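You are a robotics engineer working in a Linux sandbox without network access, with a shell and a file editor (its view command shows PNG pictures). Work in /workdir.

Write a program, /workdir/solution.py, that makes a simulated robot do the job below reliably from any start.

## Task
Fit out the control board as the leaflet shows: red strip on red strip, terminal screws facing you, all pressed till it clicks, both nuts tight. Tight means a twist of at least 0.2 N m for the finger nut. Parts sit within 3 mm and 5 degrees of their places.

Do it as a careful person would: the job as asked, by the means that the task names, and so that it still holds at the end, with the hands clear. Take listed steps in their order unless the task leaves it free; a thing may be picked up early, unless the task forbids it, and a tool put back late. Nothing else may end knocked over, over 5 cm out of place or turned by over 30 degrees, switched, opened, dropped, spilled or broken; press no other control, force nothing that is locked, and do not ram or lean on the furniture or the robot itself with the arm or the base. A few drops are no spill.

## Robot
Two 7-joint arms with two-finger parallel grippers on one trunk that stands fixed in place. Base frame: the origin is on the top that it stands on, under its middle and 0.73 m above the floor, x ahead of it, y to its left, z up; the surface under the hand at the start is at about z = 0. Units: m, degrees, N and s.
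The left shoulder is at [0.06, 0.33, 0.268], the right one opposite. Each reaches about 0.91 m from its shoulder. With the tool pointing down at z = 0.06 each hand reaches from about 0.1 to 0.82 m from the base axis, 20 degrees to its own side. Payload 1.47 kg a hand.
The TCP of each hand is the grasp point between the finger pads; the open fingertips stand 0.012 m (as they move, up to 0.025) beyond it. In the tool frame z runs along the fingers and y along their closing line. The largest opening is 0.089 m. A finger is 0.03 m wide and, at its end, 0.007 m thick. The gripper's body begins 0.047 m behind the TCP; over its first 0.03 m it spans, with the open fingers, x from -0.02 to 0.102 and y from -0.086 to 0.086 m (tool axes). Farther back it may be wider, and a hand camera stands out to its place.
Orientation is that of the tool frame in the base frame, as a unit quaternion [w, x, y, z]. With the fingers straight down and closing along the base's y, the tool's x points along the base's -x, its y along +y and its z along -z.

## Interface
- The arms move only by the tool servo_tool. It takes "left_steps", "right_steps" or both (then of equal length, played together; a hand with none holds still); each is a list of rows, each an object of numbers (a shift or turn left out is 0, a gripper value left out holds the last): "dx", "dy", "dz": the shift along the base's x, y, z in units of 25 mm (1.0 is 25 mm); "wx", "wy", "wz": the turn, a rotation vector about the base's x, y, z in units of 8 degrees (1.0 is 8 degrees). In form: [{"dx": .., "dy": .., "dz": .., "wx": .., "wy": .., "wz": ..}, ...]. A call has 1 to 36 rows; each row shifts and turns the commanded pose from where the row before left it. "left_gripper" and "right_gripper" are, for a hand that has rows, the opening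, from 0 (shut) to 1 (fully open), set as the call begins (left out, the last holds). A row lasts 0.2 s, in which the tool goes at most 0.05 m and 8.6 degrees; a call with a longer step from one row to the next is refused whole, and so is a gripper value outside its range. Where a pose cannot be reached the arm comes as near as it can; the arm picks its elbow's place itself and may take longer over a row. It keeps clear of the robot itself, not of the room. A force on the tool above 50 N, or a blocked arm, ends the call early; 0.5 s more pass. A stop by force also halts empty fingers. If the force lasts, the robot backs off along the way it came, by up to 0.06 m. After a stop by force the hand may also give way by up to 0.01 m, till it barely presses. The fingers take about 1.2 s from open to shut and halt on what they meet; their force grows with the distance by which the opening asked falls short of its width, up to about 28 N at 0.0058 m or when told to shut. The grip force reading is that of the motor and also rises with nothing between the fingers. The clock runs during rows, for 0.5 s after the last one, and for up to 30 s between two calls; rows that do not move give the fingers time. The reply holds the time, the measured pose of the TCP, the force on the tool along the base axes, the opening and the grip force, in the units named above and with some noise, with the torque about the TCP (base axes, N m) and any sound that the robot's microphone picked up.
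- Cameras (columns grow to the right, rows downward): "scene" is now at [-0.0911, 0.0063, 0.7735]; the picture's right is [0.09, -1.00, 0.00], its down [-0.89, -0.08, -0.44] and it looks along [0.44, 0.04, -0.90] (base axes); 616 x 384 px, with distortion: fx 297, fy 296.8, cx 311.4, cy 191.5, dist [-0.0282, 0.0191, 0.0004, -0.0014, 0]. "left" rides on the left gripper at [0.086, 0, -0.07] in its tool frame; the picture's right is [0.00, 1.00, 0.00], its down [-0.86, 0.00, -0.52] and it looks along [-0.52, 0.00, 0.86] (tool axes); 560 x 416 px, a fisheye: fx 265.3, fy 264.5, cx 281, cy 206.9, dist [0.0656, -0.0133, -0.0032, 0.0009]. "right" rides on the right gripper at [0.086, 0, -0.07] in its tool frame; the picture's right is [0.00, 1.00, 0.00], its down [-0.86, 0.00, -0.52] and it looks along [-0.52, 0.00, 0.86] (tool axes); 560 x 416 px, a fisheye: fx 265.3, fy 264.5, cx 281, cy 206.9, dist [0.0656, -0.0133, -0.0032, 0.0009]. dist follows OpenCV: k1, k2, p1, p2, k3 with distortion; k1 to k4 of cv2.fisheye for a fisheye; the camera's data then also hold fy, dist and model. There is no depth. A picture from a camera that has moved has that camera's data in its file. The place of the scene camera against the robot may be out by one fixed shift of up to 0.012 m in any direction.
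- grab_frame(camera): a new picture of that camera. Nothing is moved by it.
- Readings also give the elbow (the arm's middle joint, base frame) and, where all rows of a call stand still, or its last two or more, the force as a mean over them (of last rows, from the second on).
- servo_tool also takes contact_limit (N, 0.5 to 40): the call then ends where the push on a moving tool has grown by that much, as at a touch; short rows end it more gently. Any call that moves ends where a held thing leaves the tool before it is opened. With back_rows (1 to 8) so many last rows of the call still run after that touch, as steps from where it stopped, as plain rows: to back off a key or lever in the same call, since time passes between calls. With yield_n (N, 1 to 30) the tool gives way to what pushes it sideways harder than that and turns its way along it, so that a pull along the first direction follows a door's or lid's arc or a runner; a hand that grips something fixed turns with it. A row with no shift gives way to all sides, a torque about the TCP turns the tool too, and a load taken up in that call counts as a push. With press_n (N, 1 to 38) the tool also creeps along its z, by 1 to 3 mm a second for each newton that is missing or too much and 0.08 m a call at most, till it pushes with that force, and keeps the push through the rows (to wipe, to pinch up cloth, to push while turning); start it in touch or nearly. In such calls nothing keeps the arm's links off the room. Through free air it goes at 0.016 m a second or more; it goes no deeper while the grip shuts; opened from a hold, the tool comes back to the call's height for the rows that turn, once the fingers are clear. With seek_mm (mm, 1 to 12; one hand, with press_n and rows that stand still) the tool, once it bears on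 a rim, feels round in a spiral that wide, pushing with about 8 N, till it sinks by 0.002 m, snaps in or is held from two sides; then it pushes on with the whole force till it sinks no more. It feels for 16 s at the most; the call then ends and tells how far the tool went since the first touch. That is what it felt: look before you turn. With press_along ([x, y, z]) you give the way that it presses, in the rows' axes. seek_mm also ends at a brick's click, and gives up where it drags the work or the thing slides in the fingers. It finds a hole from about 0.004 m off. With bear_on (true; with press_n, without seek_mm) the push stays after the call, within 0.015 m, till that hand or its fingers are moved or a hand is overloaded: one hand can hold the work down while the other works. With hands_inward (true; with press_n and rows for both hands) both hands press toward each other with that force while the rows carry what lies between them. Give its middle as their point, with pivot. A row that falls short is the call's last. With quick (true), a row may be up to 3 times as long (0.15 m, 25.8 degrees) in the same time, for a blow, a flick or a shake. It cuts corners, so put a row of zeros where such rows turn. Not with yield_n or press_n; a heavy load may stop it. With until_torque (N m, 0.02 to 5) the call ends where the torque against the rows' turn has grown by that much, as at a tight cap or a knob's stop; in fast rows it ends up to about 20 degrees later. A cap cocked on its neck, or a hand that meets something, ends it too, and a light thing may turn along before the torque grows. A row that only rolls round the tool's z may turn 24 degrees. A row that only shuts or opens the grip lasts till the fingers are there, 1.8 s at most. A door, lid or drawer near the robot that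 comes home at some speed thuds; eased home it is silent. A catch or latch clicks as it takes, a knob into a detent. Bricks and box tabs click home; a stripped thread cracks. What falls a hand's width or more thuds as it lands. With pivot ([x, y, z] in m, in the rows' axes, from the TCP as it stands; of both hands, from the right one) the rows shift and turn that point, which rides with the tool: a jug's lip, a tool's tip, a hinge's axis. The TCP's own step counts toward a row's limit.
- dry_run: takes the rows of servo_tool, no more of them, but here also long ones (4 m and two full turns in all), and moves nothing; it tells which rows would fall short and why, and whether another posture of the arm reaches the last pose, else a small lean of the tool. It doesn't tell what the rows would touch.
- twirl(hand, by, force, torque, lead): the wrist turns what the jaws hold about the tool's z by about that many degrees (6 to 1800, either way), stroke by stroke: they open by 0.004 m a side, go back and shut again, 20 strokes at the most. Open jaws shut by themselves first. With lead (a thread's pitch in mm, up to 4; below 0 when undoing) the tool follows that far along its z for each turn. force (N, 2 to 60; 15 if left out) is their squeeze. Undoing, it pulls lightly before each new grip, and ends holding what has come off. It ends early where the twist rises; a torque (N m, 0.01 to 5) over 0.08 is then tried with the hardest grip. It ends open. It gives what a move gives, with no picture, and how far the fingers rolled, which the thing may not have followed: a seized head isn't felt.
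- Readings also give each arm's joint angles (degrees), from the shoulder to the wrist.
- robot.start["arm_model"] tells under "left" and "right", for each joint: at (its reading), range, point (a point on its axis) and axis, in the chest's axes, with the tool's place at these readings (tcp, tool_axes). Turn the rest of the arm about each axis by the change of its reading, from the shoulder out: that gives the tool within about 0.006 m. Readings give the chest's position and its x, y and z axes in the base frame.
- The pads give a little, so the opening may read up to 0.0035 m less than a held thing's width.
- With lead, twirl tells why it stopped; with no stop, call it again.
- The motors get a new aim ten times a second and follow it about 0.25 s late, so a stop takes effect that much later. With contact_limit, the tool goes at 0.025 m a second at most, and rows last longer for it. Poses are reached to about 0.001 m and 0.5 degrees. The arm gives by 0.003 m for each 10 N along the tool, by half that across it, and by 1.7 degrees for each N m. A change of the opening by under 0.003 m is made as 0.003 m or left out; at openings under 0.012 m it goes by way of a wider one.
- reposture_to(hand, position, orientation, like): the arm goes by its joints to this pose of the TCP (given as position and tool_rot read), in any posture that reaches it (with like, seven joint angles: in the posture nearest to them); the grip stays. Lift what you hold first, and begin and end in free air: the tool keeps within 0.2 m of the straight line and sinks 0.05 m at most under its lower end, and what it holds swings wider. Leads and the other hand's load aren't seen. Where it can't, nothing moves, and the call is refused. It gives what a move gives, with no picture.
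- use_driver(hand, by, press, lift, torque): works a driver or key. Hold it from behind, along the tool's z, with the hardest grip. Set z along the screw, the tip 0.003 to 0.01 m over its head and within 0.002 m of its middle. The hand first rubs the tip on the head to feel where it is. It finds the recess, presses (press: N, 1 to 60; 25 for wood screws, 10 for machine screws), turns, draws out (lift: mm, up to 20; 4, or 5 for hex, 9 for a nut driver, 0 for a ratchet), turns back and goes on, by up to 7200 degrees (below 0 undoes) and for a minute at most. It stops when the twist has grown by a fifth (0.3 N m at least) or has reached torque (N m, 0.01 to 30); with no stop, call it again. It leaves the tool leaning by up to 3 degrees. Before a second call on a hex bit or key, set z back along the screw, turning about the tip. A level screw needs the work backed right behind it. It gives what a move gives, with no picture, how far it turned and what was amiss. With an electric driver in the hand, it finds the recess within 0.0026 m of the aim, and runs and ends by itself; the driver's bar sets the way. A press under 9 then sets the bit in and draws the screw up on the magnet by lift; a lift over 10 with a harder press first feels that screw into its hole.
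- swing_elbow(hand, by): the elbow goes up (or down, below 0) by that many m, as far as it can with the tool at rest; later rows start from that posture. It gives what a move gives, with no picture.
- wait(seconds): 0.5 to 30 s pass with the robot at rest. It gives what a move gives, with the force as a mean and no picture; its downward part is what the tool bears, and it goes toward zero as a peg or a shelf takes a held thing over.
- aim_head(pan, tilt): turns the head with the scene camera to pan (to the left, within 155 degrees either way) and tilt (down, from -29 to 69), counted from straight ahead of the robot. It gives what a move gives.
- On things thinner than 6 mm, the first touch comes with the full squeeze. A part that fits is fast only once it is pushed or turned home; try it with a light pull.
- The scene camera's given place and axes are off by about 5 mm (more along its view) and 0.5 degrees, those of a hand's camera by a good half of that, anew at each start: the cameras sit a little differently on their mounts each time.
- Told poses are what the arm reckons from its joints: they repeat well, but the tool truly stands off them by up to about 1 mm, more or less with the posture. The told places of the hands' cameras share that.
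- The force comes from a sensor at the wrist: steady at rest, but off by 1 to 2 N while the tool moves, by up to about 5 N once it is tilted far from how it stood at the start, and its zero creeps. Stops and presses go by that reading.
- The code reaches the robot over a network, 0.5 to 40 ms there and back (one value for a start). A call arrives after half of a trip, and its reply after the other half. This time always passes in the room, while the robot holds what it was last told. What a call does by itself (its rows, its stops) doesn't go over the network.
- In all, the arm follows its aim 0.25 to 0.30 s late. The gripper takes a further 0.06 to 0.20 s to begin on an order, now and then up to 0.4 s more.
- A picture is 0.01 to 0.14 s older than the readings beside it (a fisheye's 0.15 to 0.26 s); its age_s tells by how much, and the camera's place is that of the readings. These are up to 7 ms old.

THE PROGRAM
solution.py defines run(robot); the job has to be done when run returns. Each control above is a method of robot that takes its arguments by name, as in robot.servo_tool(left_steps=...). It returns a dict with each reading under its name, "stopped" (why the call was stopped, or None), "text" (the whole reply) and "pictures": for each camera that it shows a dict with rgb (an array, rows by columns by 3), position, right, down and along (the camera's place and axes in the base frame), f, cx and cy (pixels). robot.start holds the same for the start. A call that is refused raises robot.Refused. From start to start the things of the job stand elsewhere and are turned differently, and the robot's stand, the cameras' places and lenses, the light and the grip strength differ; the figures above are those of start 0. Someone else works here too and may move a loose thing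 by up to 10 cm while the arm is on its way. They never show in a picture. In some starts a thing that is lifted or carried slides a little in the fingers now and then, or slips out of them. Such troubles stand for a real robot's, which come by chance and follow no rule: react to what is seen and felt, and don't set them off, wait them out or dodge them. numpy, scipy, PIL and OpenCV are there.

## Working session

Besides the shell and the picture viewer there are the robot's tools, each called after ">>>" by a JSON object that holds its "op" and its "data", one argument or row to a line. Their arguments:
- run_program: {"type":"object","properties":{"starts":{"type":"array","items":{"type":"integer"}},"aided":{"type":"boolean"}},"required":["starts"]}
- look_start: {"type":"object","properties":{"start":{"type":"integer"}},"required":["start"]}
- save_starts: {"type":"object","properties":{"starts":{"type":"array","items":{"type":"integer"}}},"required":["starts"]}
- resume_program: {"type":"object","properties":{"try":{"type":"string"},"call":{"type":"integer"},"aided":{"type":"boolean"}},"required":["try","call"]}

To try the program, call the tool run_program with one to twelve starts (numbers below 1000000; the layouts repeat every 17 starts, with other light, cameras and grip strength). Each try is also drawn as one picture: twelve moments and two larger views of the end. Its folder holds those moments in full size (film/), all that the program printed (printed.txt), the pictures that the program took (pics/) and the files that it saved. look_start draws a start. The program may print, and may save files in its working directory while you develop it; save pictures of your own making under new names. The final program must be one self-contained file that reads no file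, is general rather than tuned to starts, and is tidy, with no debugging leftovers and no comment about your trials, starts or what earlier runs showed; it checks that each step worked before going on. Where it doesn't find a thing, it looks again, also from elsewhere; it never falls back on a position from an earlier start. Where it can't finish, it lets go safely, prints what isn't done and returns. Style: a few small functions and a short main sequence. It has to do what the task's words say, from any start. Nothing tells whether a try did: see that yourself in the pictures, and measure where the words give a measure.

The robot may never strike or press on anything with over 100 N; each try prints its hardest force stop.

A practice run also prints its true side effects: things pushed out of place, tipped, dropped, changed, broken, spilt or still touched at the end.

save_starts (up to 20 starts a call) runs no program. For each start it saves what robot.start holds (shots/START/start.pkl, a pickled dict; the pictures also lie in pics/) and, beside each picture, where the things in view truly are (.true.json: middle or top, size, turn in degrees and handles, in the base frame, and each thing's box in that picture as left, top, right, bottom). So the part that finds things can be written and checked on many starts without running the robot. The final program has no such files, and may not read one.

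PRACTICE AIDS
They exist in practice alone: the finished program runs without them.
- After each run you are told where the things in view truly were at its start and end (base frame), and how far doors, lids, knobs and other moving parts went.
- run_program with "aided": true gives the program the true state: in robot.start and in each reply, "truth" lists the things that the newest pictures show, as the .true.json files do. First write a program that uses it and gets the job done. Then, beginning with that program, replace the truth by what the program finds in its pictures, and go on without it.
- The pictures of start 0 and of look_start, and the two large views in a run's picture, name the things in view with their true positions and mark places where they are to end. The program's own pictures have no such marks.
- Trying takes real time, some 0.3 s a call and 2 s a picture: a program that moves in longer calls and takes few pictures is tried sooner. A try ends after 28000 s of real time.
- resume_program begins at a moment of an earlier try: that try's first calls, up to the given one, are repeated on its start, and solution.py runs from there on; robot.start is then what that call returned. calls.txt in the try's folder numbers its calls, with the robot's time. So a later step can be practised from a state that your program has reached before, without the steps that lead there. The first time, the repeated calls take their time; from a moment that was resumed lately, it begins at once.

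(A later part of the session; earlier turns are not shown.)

View /workdir/v/g0.png

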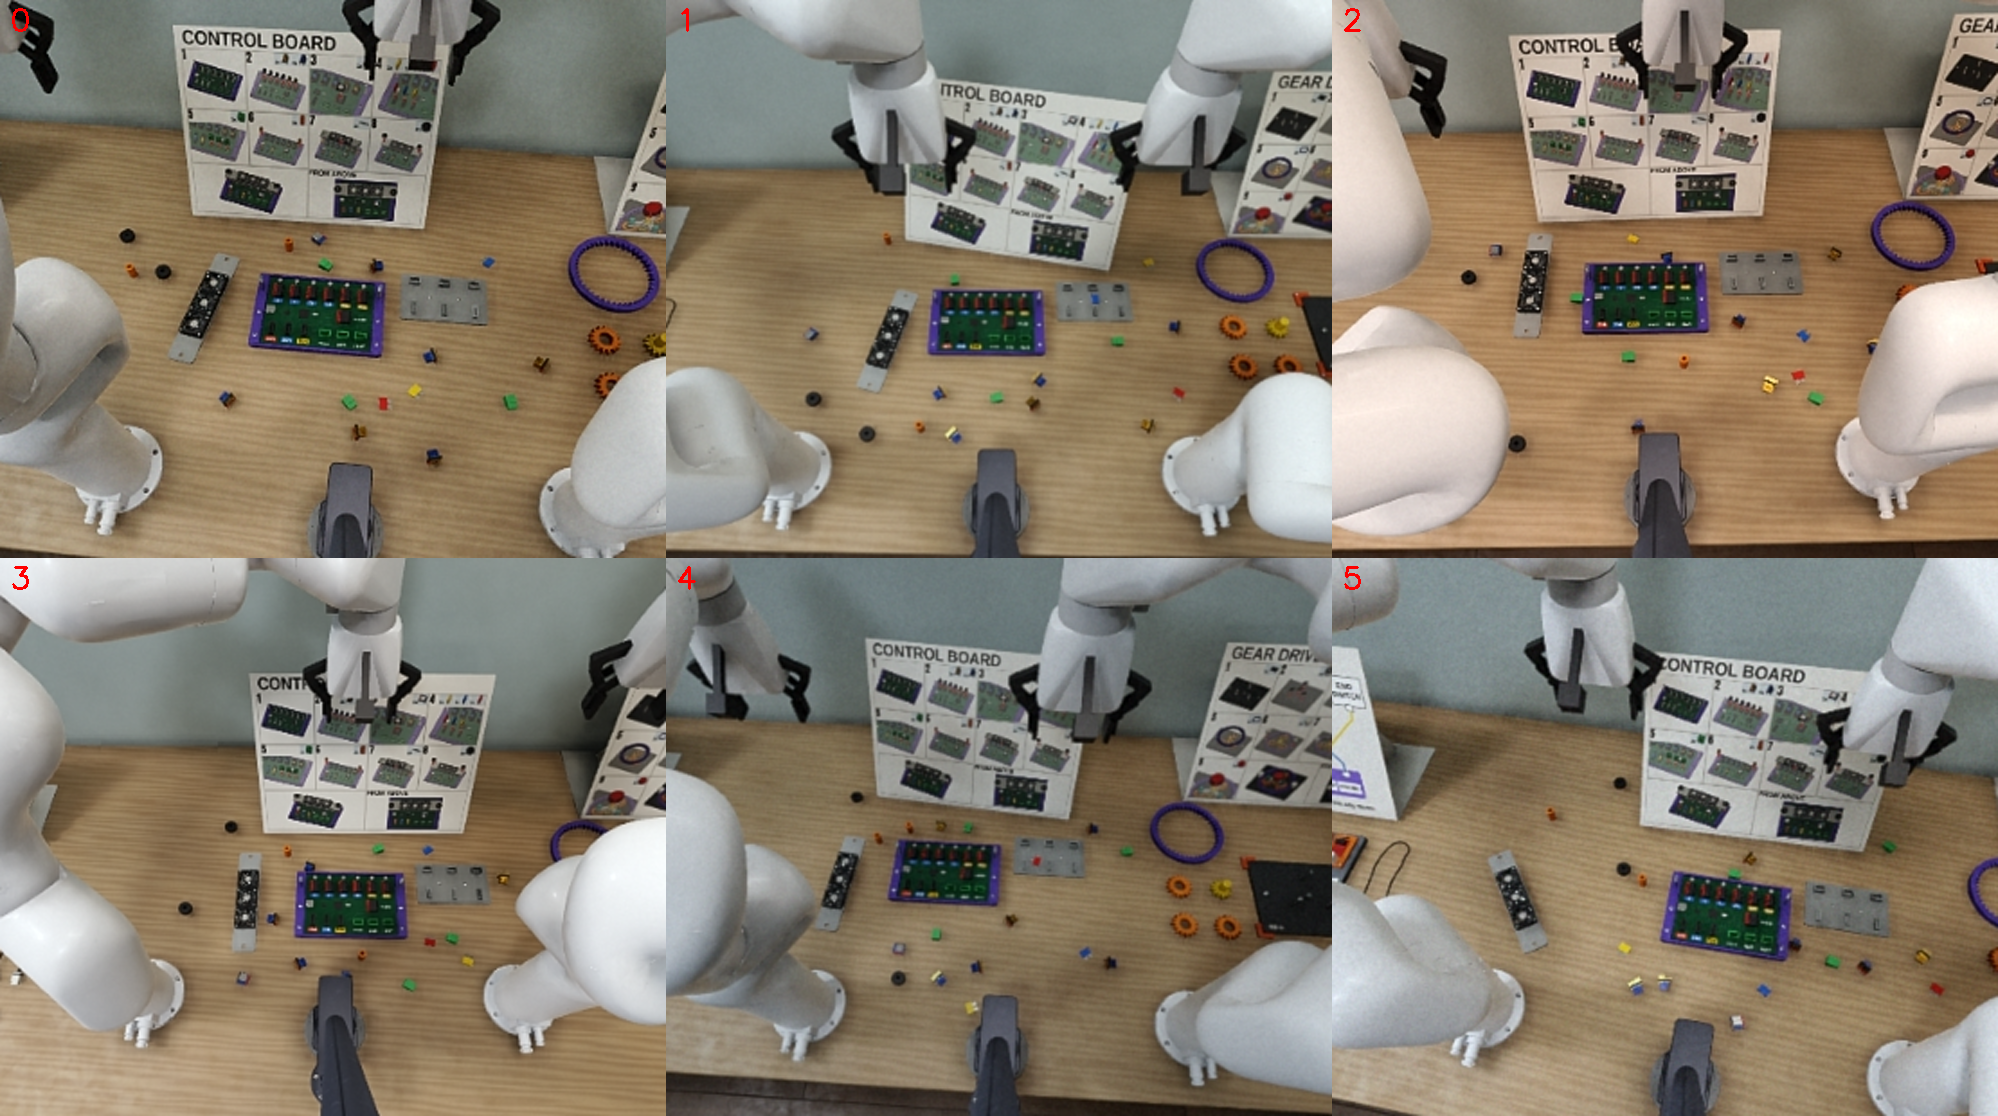

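View /workdir/v/g1.png

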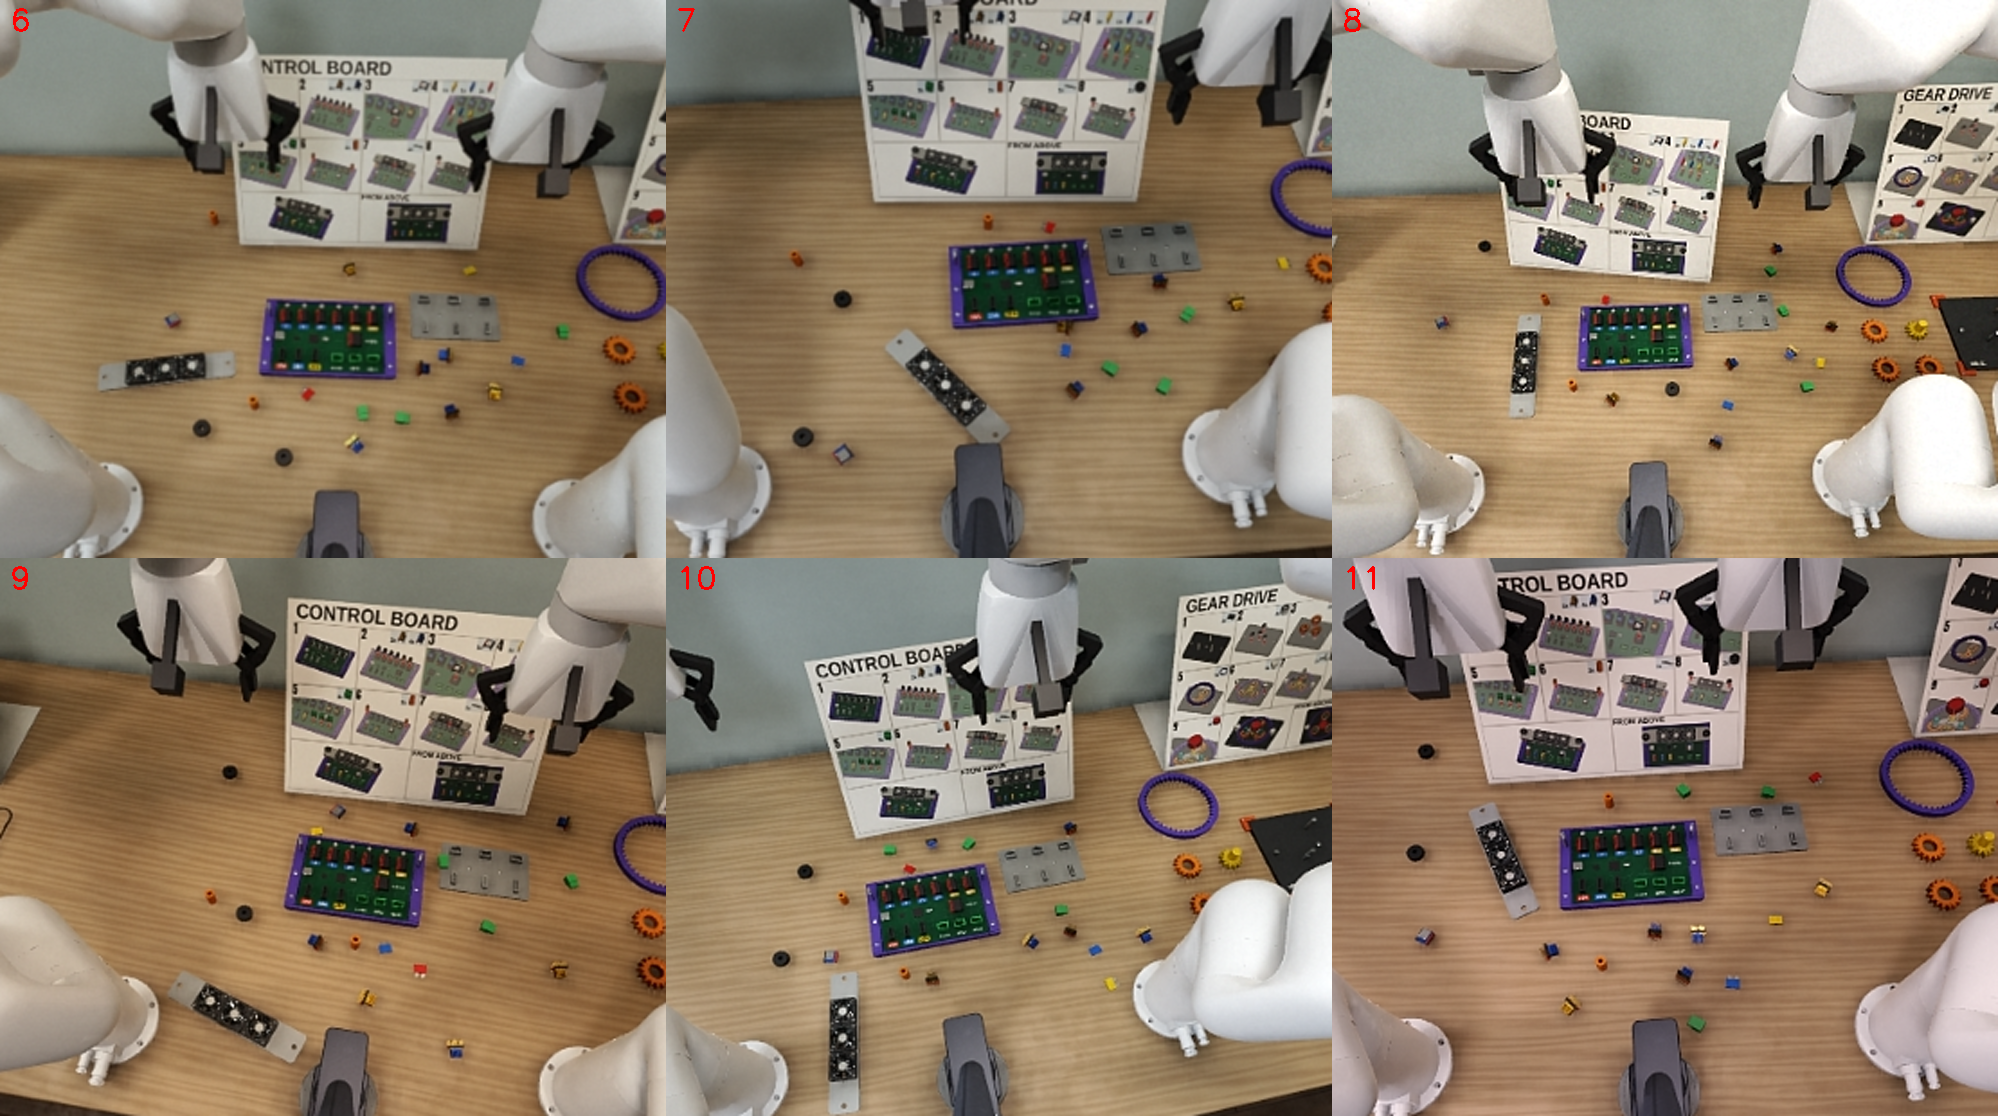

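View /workdir/v/g2.png

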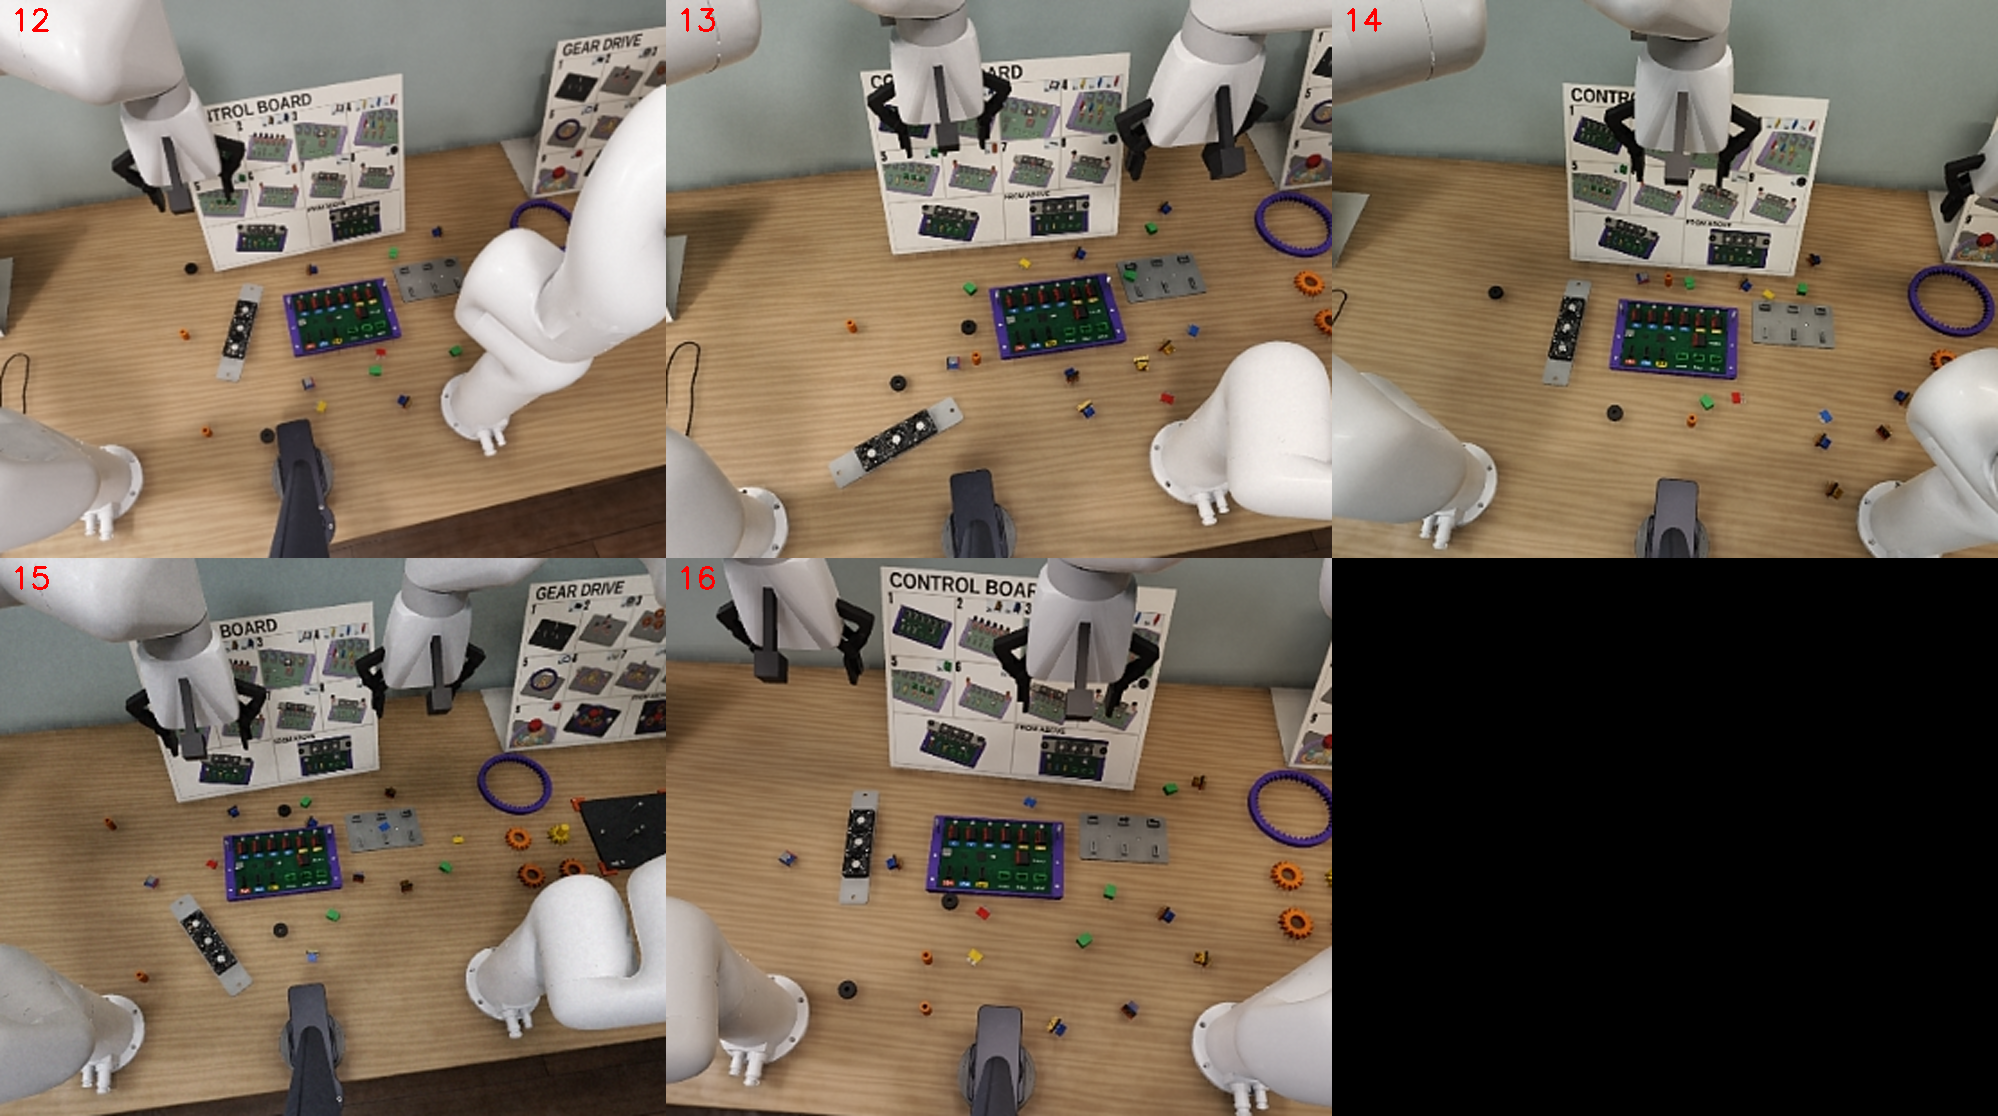

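```bash
mkdir -p /workdir/dev; cd /workdir; cat > dev/base.py <<'E'
import math, time, json, os, pickle
import numpy as np, cv2
from scipy.spatial.transform import Rotation as Rot

def quatR(q): return Rot.from_quat([q[1],q[2],q[3],q[0]]).as_matrix()
def Rquat(R):
    q=Rot.from_matrix(R).as_quat(); return [float(q[3]),float(q[0]),float(q[1]),float(q[2])]
def rot(axis,deg):
    a=np.array(axis,float); return Rot.from_rotvec(a/np.linalg.norm(a)*math.radians(deg)).as_matrix()
DOWN=np.diag([-1.,1,-1])
def down(yaw=0,pitch=0):
    return rot([0,0,1],yaw)@DOWN@rot([0,1,0],pitch)
class Bot:
    def __init__(s,robot):
        s.r=robot; s.last=robot.start; s.n=0
    def pose(s,h):
        return np.array(s.last[h+'_position'],float),quatR(s.last[h+'_tool_rot'])
    def rows(s,p0,R0,p,R,step=0.04,ang=8.0):
        d=np.array(p)-p0; w=np.degrees(Rot.from_matrix(R@R0.T).as_rotvec())
        n=max(1,int(math.ceil(max(np.linalg.norm(d)/step,np.linalg.norm(w)/ang))))
        return [dict(dx=d[0]/n/.025,dy=d[1]/n/.025,dz=d[2]/n/.025,wx=w[0]/n/8,wy=w[1]/n/8,wz=w[2]/n/8) for _ in range(n)]
    def go(s,h,p,R=None,grip=None,step=0.04,**k):
        p0,R0=s.pose(h)
        if R is None: R=R0
        rows=s.rows(p0,R0,p,R,step)
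        while rows:
            kw={h+'_steps':rows[:36]}; rows=rows[36:]
            if grip is not None: kw[h+'_gripper']=grip
            s.last=s.r.servo_tool(**kw,**k)
            if s.last['stopped']: print('STOP',s.last['stopped']); break
        p1,R1=s.pose(h)
        e=np.linalg.norm(p1-p); a=np.degrees(Rot.from_matrix(R@R1.T).magnitude())
        if e>0.002 or a>1: print('short',h,np.round(p,3),round(e,4),round(a,1))
        return s.last
    def snap(s,cam,name):
        r=s.r.grab_frame(camera=cam)
        pic=r['pictures'][cam]
        pickle.dump({'pic':pic,'read':{k:v for k,v in s.last.items() if k not in('pictures',)},'truth':r.get('truth')},open(name+'.pkl','wb'))
        return pic
E
cat > dev/e1.py <<'E'
def run(robot):
    print(os.getcwd(), os.listdir('.'))
    print(robot.start.keys())
    print(json.dumps(robot.start.get('truth')))
    b=Bot(robot)
    t=time.time()
    r=b.go('right',[0.40,0.0,0.25],down(0))
    print(r['text']); print(r.keys(), list(r['pictures'].keys()), time.time()-t)
    # leaflet
    b.go('right',[0.42,0.02,0.22],down(0,25)); print(b.last['text'])
    r=robot.grab_frame(camera='right'); print(r.keys(), r['text']); print(json.dumps(r.get('truth')))
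    b.go('right',[0.38,0.03,0.16],down(0,-31)); b.snap('right','board_top')
    b.go('right',[0.33,0.06,0.08],down(0,0)); b.snap('right','board_a')
    b.go('right',[0.33,-0.01,0.08],down(0,0)); b.snap('right','board_b')
    b.go('right',[0.38,0.08,0.07],down(0,0)); b.snap('right','board_c')
    b.go('right',[0.38,-0.02,0.07],down(0,0)); b.snap('right','board_d')
    for nm,(x,y) in dict(drv=(0.28,-0.115),gold=(0.282,-0.288),term=(0.213,-0.235),fuse=(0.219,-0.092)).items():
        for yaw in (0,90,-90):
            b.go('right',[x,y,0.08],down(yaw,0))
            b.go('right',[x,y,0.035],down(yaw,0)); b.snap('right',f'{nm}_{yaw}')
            print(nm,yaw,b.last['right_joint angles'])
            b.go('right',[x,y,0.08],down(yaw,0))
            if yaw==90: b.go('right',[x,y,0.08],down(0,0))
        b.go('right',[x,y,0.08],down(0,0))
    print(time.time()-t)
E
cat dev/base.py dev/e1.py > solution.py
```

```text
(no output)
```

>>> {"op": "run_program", "data": {
  "starts": [0],
  "aided": true
}}

```text
start 0: the program ran to its end; ended at 85 s after 69 calls; force stops 0; side effects: none; picture: runs/002_start0/film.png
truly, at the start (base frame, m): bridge pillar middle [0.392, 0.396, 0.013], turned 100.0 degrees; bridge pillar middle [0.469, 0.136, 0.013], turned -34.0 degrees; fan bridge middle [0.341, 0.26, 0.007], turned -12.0 degrees; blue motor driver middle [0.179, 0.193, 0.007], turned 58.0 degrees; blue motor driver middle [0.443, -0.018, 0.007], turned -76.0 degrees; blue motor driver middle [0.117, -0.12, 0.007], turned 14.0 degrees; blue motor driver middle [0.28, -0.115, 0.007], turned 111.0 degrees; gold motor driver middle [0.282, -0.288, 0.007], turned 57.0 degrees; gold motor driver middle [0.146, -0.008, 0.007], turned -76.0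 degrees; radio module middle [0.492, 0.085, 0.007], turned 147.0 degrees; ten amp fuse middle [0.196, -0.046, 0.002], turned -86.0 degrees; fifteen amp fuse middle [0.473, -0.211, 0.002], turned 52.0 degrees; twenty amp fuse middle [0.219, -0.092, 0.002], turned -130.0 degrees; terminal block middle [0.437, 0.068, 0.006], turned 151.0 degrees; terminal block middle [0.213, -0.235, 0.006], turned 102.0 degrees; terminal block middle [0.191, 0.008, 0.006], turned 132.0 degrees
truly, at the end (base frame, m): bridge pillar middle [0.392, 0.396, 0.013], turned 100.0 degrees; bridge pillar middle [0.469, 0.136, 0.013], turned -34.0 degrees; fan bridge middle [0.341, 0.26, 0.007], turned -12.0 degrees; blue motor driver middle [0.179, 0.193, 0.007], turned 58.0 degrees; blue motor driver middle [0.443, -0.018, 0.007], turned -76.0 degrees; blue motor driver middle [0.117, -0.12, 0.007], turned 14.0 degrees; blue motor driver middle [0.28, -0.115, 0.007], turned 111.0 degrees; gold motor driver middle [0.282, -0.288, 0.007], turned 57.0 degrees; gold motor driver middle [0.146, -0.008, 0.007], turned -76.0 degrees; radio module middle [0.492, 0.085, 0.007], turned 147.0 degrees; ten amp fuse middle [0.196, -0.046, 0.002], turned -86.0 degrees; fifteen amp fuse middle [0.473, -0.211, 0.002], turned 52.0 degrees; twenty amp fuse middle [0.219, -0.092, 0.002], turned -130.0 degrees; terminal block middle [0.437, 0.068, 0.006], turned 151.0 degrees; terminal block middle [0.213, -0.235, 0.006], turned 102.0 degrees; terminal block middle [0.191, 0.008, 0.006], turned 132.0 degrees
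02, "foot_top_z": [-0.003, 0.017]}, {"name": "blue motor driver", "centre": [0.28, -0.115, 0.007], "size": [0.015, 0.02, 0.023], "yaw": 111.0, "tilt": 102, "foot_top_z": [-0.003, 0.017]}, {"name": "gold motor driver", "centre": [0.282, -0.288, 0.007], "size": [0.015, 0.02, 0.023], "yaw": 57.0, "tilt": 102, "foot_top_z": [-0.003, 0.017]}, {"name": "gold motor driver", "centre": [0.146, -0.008, 0.007], "size": [0.015, 0.02, 0.023], "yaw": -76.0, "tilt": 102, "foot_top_z": [-0.003, 0.017]}, {"name": "radio module", "centre": [0.492, 0.085, 0.007], "size": [0.02, 0.02, 0.014], "yaw": 147.0, "tilt": 0, "foot_top_z": [0.0, 0.014]}, {"name": "ten amp fuse", "centre": [0.196, -0.046, 0.002], "size": [0.005, 0.019, 0.019], "yaw": -86.0, "tilt": 88, "foot_top_z": [-0.001, 0.005]}, {"name": "fifteen amp fuse", "centre": [0.473, -0.211, 0.002], "size": [0.005, 0.019, 0.019], "yaw": 52.0, "tilt": 88, "foot_top_z": [-0.001, 0.005]}, {"name": "twenty amp fuse", "centre": [0.219, -0.092, 0.002], "size": [0.005, 0.019, 0.019], "yaw": -130.0, "tilt": 88, "foot_top_z": [-0.001, 0.005]}, {"name": "terminal block", "centre": [0.437, 0.068, 0.006], "size": [0.015, 0.012, 0.021], "yaw": 151.0, "tilt": 90, "foot_top_z": [0.0, 0.012]}, {"name": "terminal block", "centre": [0.213, -0.235, 0.006], "size": [0.015, 0.012, 0.021], "yaw": 102.0, "tilt": 90, "foot_top_z": [0.0, 0.012]}, {"name": "terminal block", "centre": [0.191, 0.008, 0.006], "size": [0.015, 0.012, 0.021], "yaw": 132.0, "tilt": 90, "foot_top_z": [0.0, 0.012]}]
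drv 0 [6.8, -6.7, 39.6, 161.4, 11.0, 24.5, -143.8]
drv 90 [123.7, -67.0, -88.2, 154.7, -78.0, 70.2, -173.5]
drv -90 [119.5, -28.3, -84.9, 158.3, -52.1, 36.5, -9.0]
gold 0 [70.2, -69.3, -81.5, 170.8, -78.4, 71.1, -119.2]
short right [ 0.282 -0.288  0.08 ] 0.0022 25.8
short right [ 0.282 -0.288  0.035] 0.0454 25.3
gold 90 [83.2, -115.6, -74.6, 167.1, -81.0, 118.4, -175.6]
short right [ 0.282 -0.288  0.08 ] 0.0041 24.8
gold -90 [71.8, -81.6, -84.1, 170.7, -83.2, 82.9, -27.5]
term 0 [77.8, -89.5, -83.7, 179.7, -83.4, 89.5, -102.4]
short right [ 0.213 -0.235  0.08 ] 0.0025 7.6
short right [ 0.213 -0.235  0.035] 0.0436 7.3
term 90 [91.5, -115.4, -73.5, 176.0, -75.8, 117.1, -175.8]
short right [ 0.213 -0.235  0.08 ] 0.0037 6.7
term -90 [74.2, -74.6, -76.9, 180.7, -76.8, 74.2, -15.5]
fuse 0 [131.0, -75.6, -86.7, 159.1, -81.9, 77.4, -70.4]
fuse 90 [132.5, -85.3, -86.8, 158.4, -85.3, 87.0, -159.1]
fuse -90 [130.5, -62.0, -86.4, 159.2, -76.0, 65.2, 17.5]
98.86582231521606
```

```bash
cd /workdir/runs/002_start0; ls . pics film | head -120; cut -c1-600 printed.txt | head -90; head -20 calls.txt | cut -c1-300
```

```text
.:
board_a.pkl
board_b.pkl
board_c.pkl
board_d.pkl
board_top.pkl
calls.txt
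drv_-90.pkl
drv_0.pkl
drv_90.pkl
film
film.png
fuse_-90.pkl
fuse_0.pkl
fuse_90.pkl
gold_-90.pkl
gold_0.pkl
gold_90.pkl
pics
printed.txt
solution.py
term_-90.pkl
term_0.pkl
term_90.pkl

film:
00_0s.png
01_6s.png
02_17s.png
03_24s.png
04_29s.png
05_35s.png
06_49s.png
07_54s.png
08_61s.png
09_66s.png
10_80s.png
11_85s.png

pics:
000_left.json
000_left.png
000_right.json
000_right.png
000_scene.json
000_scene.png
003_right.json
003_right.png
005_right.json
005_right.png
008_right.json
008_right.png
010_right.json
010_right.png
012_right.json
012_right.png
014_right.json
014_right.png
018_right.json
018_right.png
023_right.json
023_right.png
029_right.json
029_right.png
035_right.json
035_right.png
040_right.json
040_right.png
046_right.json
046_right.png
052_right.json
052_right.png
057_right.json
057_right.png
063_right.json
063_right.png
069_right.json
069_right.png
074_right.json
074_right.png
080_right.json
080_right.png
/workdir/runs/002_start0 ['.link', 'solution.py', 'printed.txt', 'pics']
dict_keys(['stopped', 'text', 'time_s', 'left_position', 'left_tool_rot', 'left_ft_force', 'left_wrist_torque', 'left_opening', 'left_grip_force', 'left_joint angles', 'left_elbow', 'right_position', 'right_tool_rot', 'right_ft_force', 'right_wrist_torque', 'right_opening', 'right_grip_force', 'right_joint angles', 'right_elbow', 'chest position', 'chest axes', 'head pan, tilt', 'truth', 'pictures', 'arm_model'])
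[{"name": "bridge pillar", "centre": [0.392, 0.396, 0.013], "size": [0.014, 0.014, 0.026], "yaw": 100.0, "tilt": 0, "foot_top_z": [0.0, 0.026]}, {"name": "bridge pillar", "centre": [0.469, 0.136, 0.013], "size": [0.014, 0.014, 0.026], "yaw": -34.0, "tilt": 0, "foot_top_z": [0.0, 0.026]}, {"name": "fan bridge", "centre": [0.341, 0.26, 0.007], "size": [0.212, 0.044, 0.014], "yaw": -12.0, "tilt": 0, "foot_top_z": [0.0, 0.014]}, {"name": "blue motor driver", "centre": [0.179, 0.193, 0.007], "size": [0.015, 0.02, 0.023], "yaw": 58.0, "tilt": 102, "foot_top_z": [-0.003, 0.017]}, {"name": "blue motor
time_s: 1.4
left_position: [0.4525, 0.4554, 0.3378]
left_tool_rot: [0.0, -0.001, 1.0, 0.0]
left_ft_force: [0.0, 0.1, 0.1]
left_wrist_torque: [-0.01, 0.0, 0.0]
left_opening: 0.0888
left_grip_force: 0.0
left_joint angles: [-63.7, -17.4, 39.1, 112.3, 11.0, 81.6, 152.5]
left_elbow: [0.068, 0.272, 0.56]
right_position: [0.4003, -0.0006, 0.25]
right_tool_rot: [0.0, 0.0, 1.0, -0.001]
right_ft_force: [0.2, -0.4, 0.2]
right_wrist_torque: [0.07, 0.04, 0.0]
right_opening: 0.0888
right_grip_force: 0.1
right_joint angles: [14.0, 0.0, 30.1, 113.2, -0.1, 66.8, -135.8]
right_elbow: [0.0982, -0.293, 0.5609]
right joints allow a turn about the tool's z of: [310.0, -30.0]
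chest position: [-0.0001, -0.0002, 0.2681]
chest axes: [[1.0, 0.0, 0.0], [0.0, 1.0, 0.0], [0.0, 0.0, 1.0]]
head pan, tilt: [5.3, 63.7]
dict_keys(['stopped', 'text', 'time_s', 'left_position', 'left_tool_rot', 'left_ft_force', 'left_wrist_torque', 'left_opening', 'left_grip_force', 'left_joint angles', 'left_elbow', 'right_position', 'right_tool_rot', 'right_ft_force', 'right_wrist_torque', 'right_opening', 'right_grip_force', 'right_joint angles', 'right_elbow', "right joints allow a turn about the tool's z of", 'chest position', 'chest axes', 'head pan, tilt', 'truth', 'pictures']) [] 0.9839098453521729
time_s: 2.8
left_position: [0.4525, 0.4554, 0.3378]
left_tool_rot: [0.0, -0.001, 1.0, 0.0]
left_ft_force: [-0.1, -0.1, 0.2]
left_wrist_torque: [0.02, -0.01, 0.0]
left_opening: 0.0888
left_grip_force: 0.1
left_joint angles: [-63.7, -17.4, 39.1, 112.3, 11.0, 81.5, 152.5]
left_elbow: [0.068, 0.2709, 0.56]
right_position: [0.419, 0.0201, 0.22]
right_tool_rot: [-0.216, 0.0, 0.976, 0.001]
right_ft_force: [1.7, -1.4, -0.1]
right_wrist_torque: [0.19, 0.23, -0.1]
right_opening: 0.0888
right_grip_force: 0.0
right_joint angles: [14.0, 25.1, 29.1, 88.2, 4.8, 88.2, -138.3]
right_elbow: [0.215, -0.2649, 0.5141]
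right joints allow a turn about the tool's z of: [330.0, -40.0]
chest position: [-0.0001, -0.0002, 0.2681]
chest axes: [[1.0, 0.0, 0.0], [0.0, 1.0, 0.0], [0.0, 0.0, 1.0]]
head pan, tilt: [5.3, 63.7]
dict_keys(['stopped', 'text', 'taken', 'truth', 'pictures']) taken
[{"name": "bridge pillar", "centre": [0.392, 0.396, 0.013], "size": [0.014, 0.014, 0.026], "yaw": 100.0, "tilt": 0, "foot_top_z": [0.0, 0.026]}, {"name": "bridge pillar", "centre": [0.469, 0.136, 0.013], "size": [0.014, 0.014, 0.026], "yaw": -34.0, "tilt": 0, "foot_top_z": [0.0, 0.026]}, {"name": "fan bridge", "centre": [0.341, 0.26, 0.007], "size": [0.212, 0.044, 0.014], "yaw": -12.0, "tilt": 0, "foot_top_z": [0.0, 0.014]}, {"name": "blue motor driver", "centre": [0.179, 0.193, 0.007], "size": [0.015, 0.02, 0.023], "yaw": 58.0, "tilt": 102, "foot_top_z": [-0.003, 0.017]}, {"name": "blue motor
drv 0 [6.8, -6.7, 39.6, 161.4, 11.0, 24.5, -143.8]
drv 90 [123.7, -67.0, -88.2, 154.7, -78.0, 70.2, -173.5]
drv -90 [119.5, -28.3, -84.9, 158.3, -52.1, 36.5, -9.0]
gold 0 [70.2, -69.3, -81.5, 170.8, -78.4, 71.1, -119.2]
short right [ 0.282 -0.288  0.08 ] 0.0022 25.8
short right [ 0.282 -0.288  0.035] 0.0454 25.3
gold 90 [83.2, -115.6, -74.6, 167.1, -81.0, 118.4, -175.6]
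short right [ 0.282 -0.288  0.08 ] 0.0041 24.8
gold -90 [71.8, -81.6, -84.1, 170.7, -83.2, 82.9, -27.5]
term 0 [77.8, -89.5, -83.7, 179.7, -83.4, 89.5, -102.4]
short right [ 0.213 -0.235  0.08 ] 0.0025 7.6
short right [ 0.213 -0.235  0.035] 0.0436 7.3
term 90 [91.5, -115.4, -73.5, 176.0, -75.8, 117.1, -175.8]
short right [ 0.213 -0.235  0.08 ] 0.0037 6.7
term -90 [74.2, -74.6, -76.9, 180.7, -76.8, 74.2, -15.5]
fuse 0 [131.0, -75.6, -86.7, 159.1, -81.9, 77.4, -70.4]
fuse 90 [132.5, -85.3, -86.8, 158.4, -85.3, 87.0, -159.1]
fuse -90 [130.5, -62.0, -86.4, 159.2, -76.0, 65.2, 17.5]
98.86582231521606
1 1.4 s servo_tool
2 2.8 s servo_tool
3 2.8 s grab_frame
4 4.8 s servo_tool
5 4.8 s grab_frame
6 6.3 s servo_tool
7 6.4 s grab_frame
8 7.4 s servo_tool
9 7.4 s grab_frame
10 8.6 s servo_tool
11 8.6 s grab_frame
12 9.8 s servo_tool
13 9.8 s grab_frame
14 11.2 s servo_tool
15 12.2 s servo_tool
16 12.2 s grab_frame
17 13.2 s servo_tool
18 16.3 s servo_tool
19 17.3 s servo_tool
20 17.3 s grab_frame
```

View /workdir/runs/002_start0/film.png

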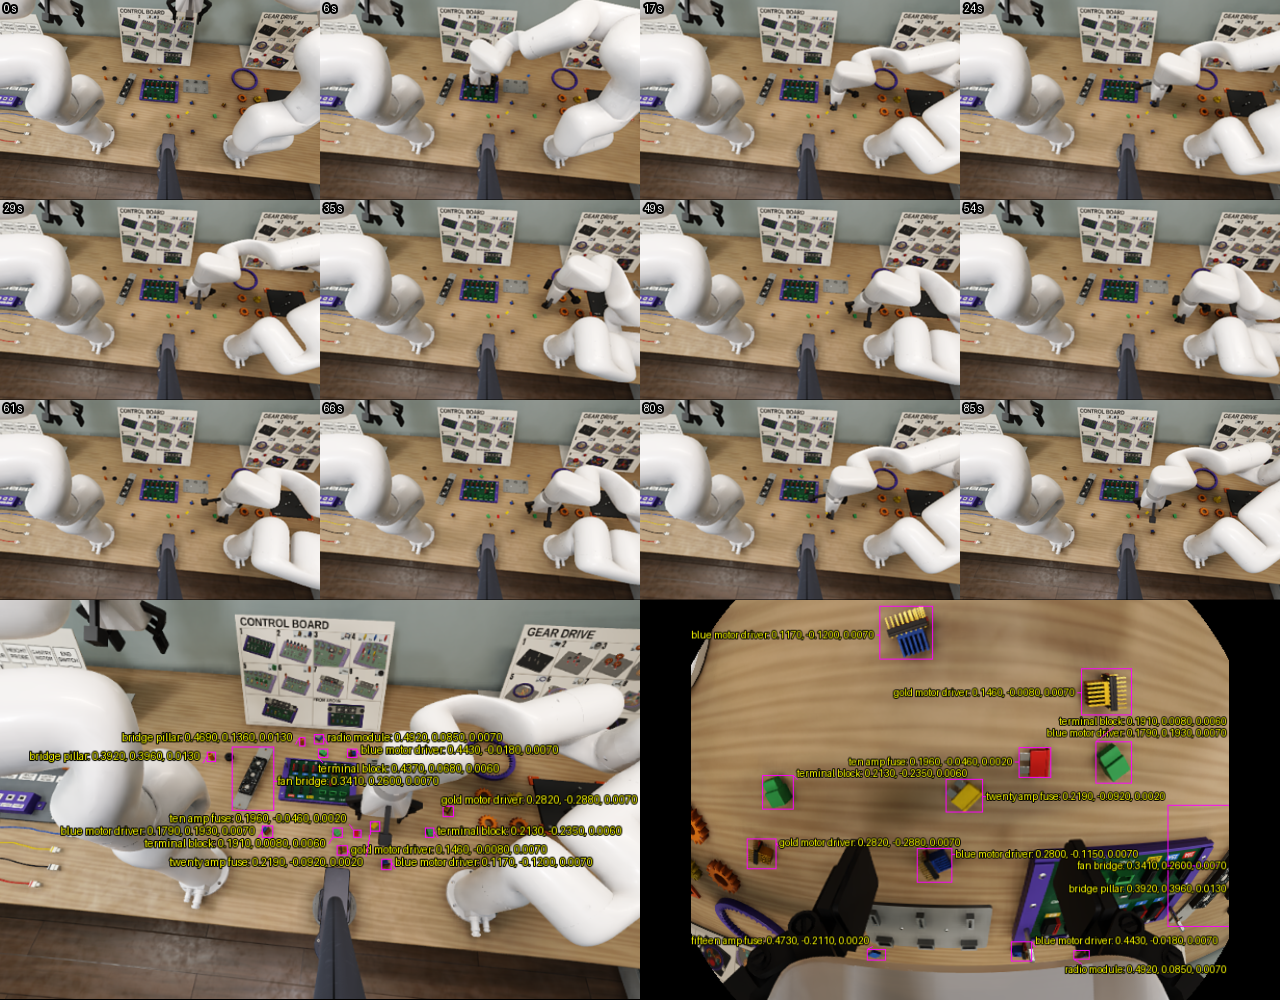

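```bash
cd /workdir; cat > dev/sheet.py <<'E'
import sys,cv2,pickle,numpy as np,os
def load(f):
    if f.endswith('.pkl'): return pickle.load(open(f,'rb'))['pic']['rgb'][:,:,::-1].copy()
    return cv2.imread(f)
def sheet(files,out,scale=2,crop=None,cols=2,flip=True):
    ims=[]
    for f in files:
        im=load(f) if isinstance(f,str) else f
        if crop: im=im[crop[1]:crop[3],crop[0]:crop[2]]
        if flip: im=im[::-1,::-1]
        im=cv2.resize(im,None,fx=scale,fy=scale,interpolation=cv2.INTER_CUBIC)
        if isinstance(f,str): cv2.putText(im,os.path.basename(f)[:-4],(5,18),0,.6,(255,255,255),2)
        ims.append(im)
    while len(ims)%cols: ims.append(ims[0]*0)
    cv2.imwrite(out,np.vstack([np.hstack(ims[i:i+cols]) for i in range(0,len(ims),cols)]))
E
cd runs/002_start0; python3 -c "
import sys; sys.path.insert(0,'/workdir/dev')
from sheet import *
sheet(['board_top.pkl','board_a.pkl','board_c.pkl','board_d.pkl'],'/workdir/v/a.png',1.7)
sheet([f'{n}_{y}.pkl' for n in ['drv','gold','term','fuse'] for y in (0,90,-90)],'/workdir/v/b.png',3,crop=(200,170,360,290),cols=3)
sheet(['pics/003_right.png'],'/workdir/v/c.png',3,cols=1)
"
```

```text
(no output)
```

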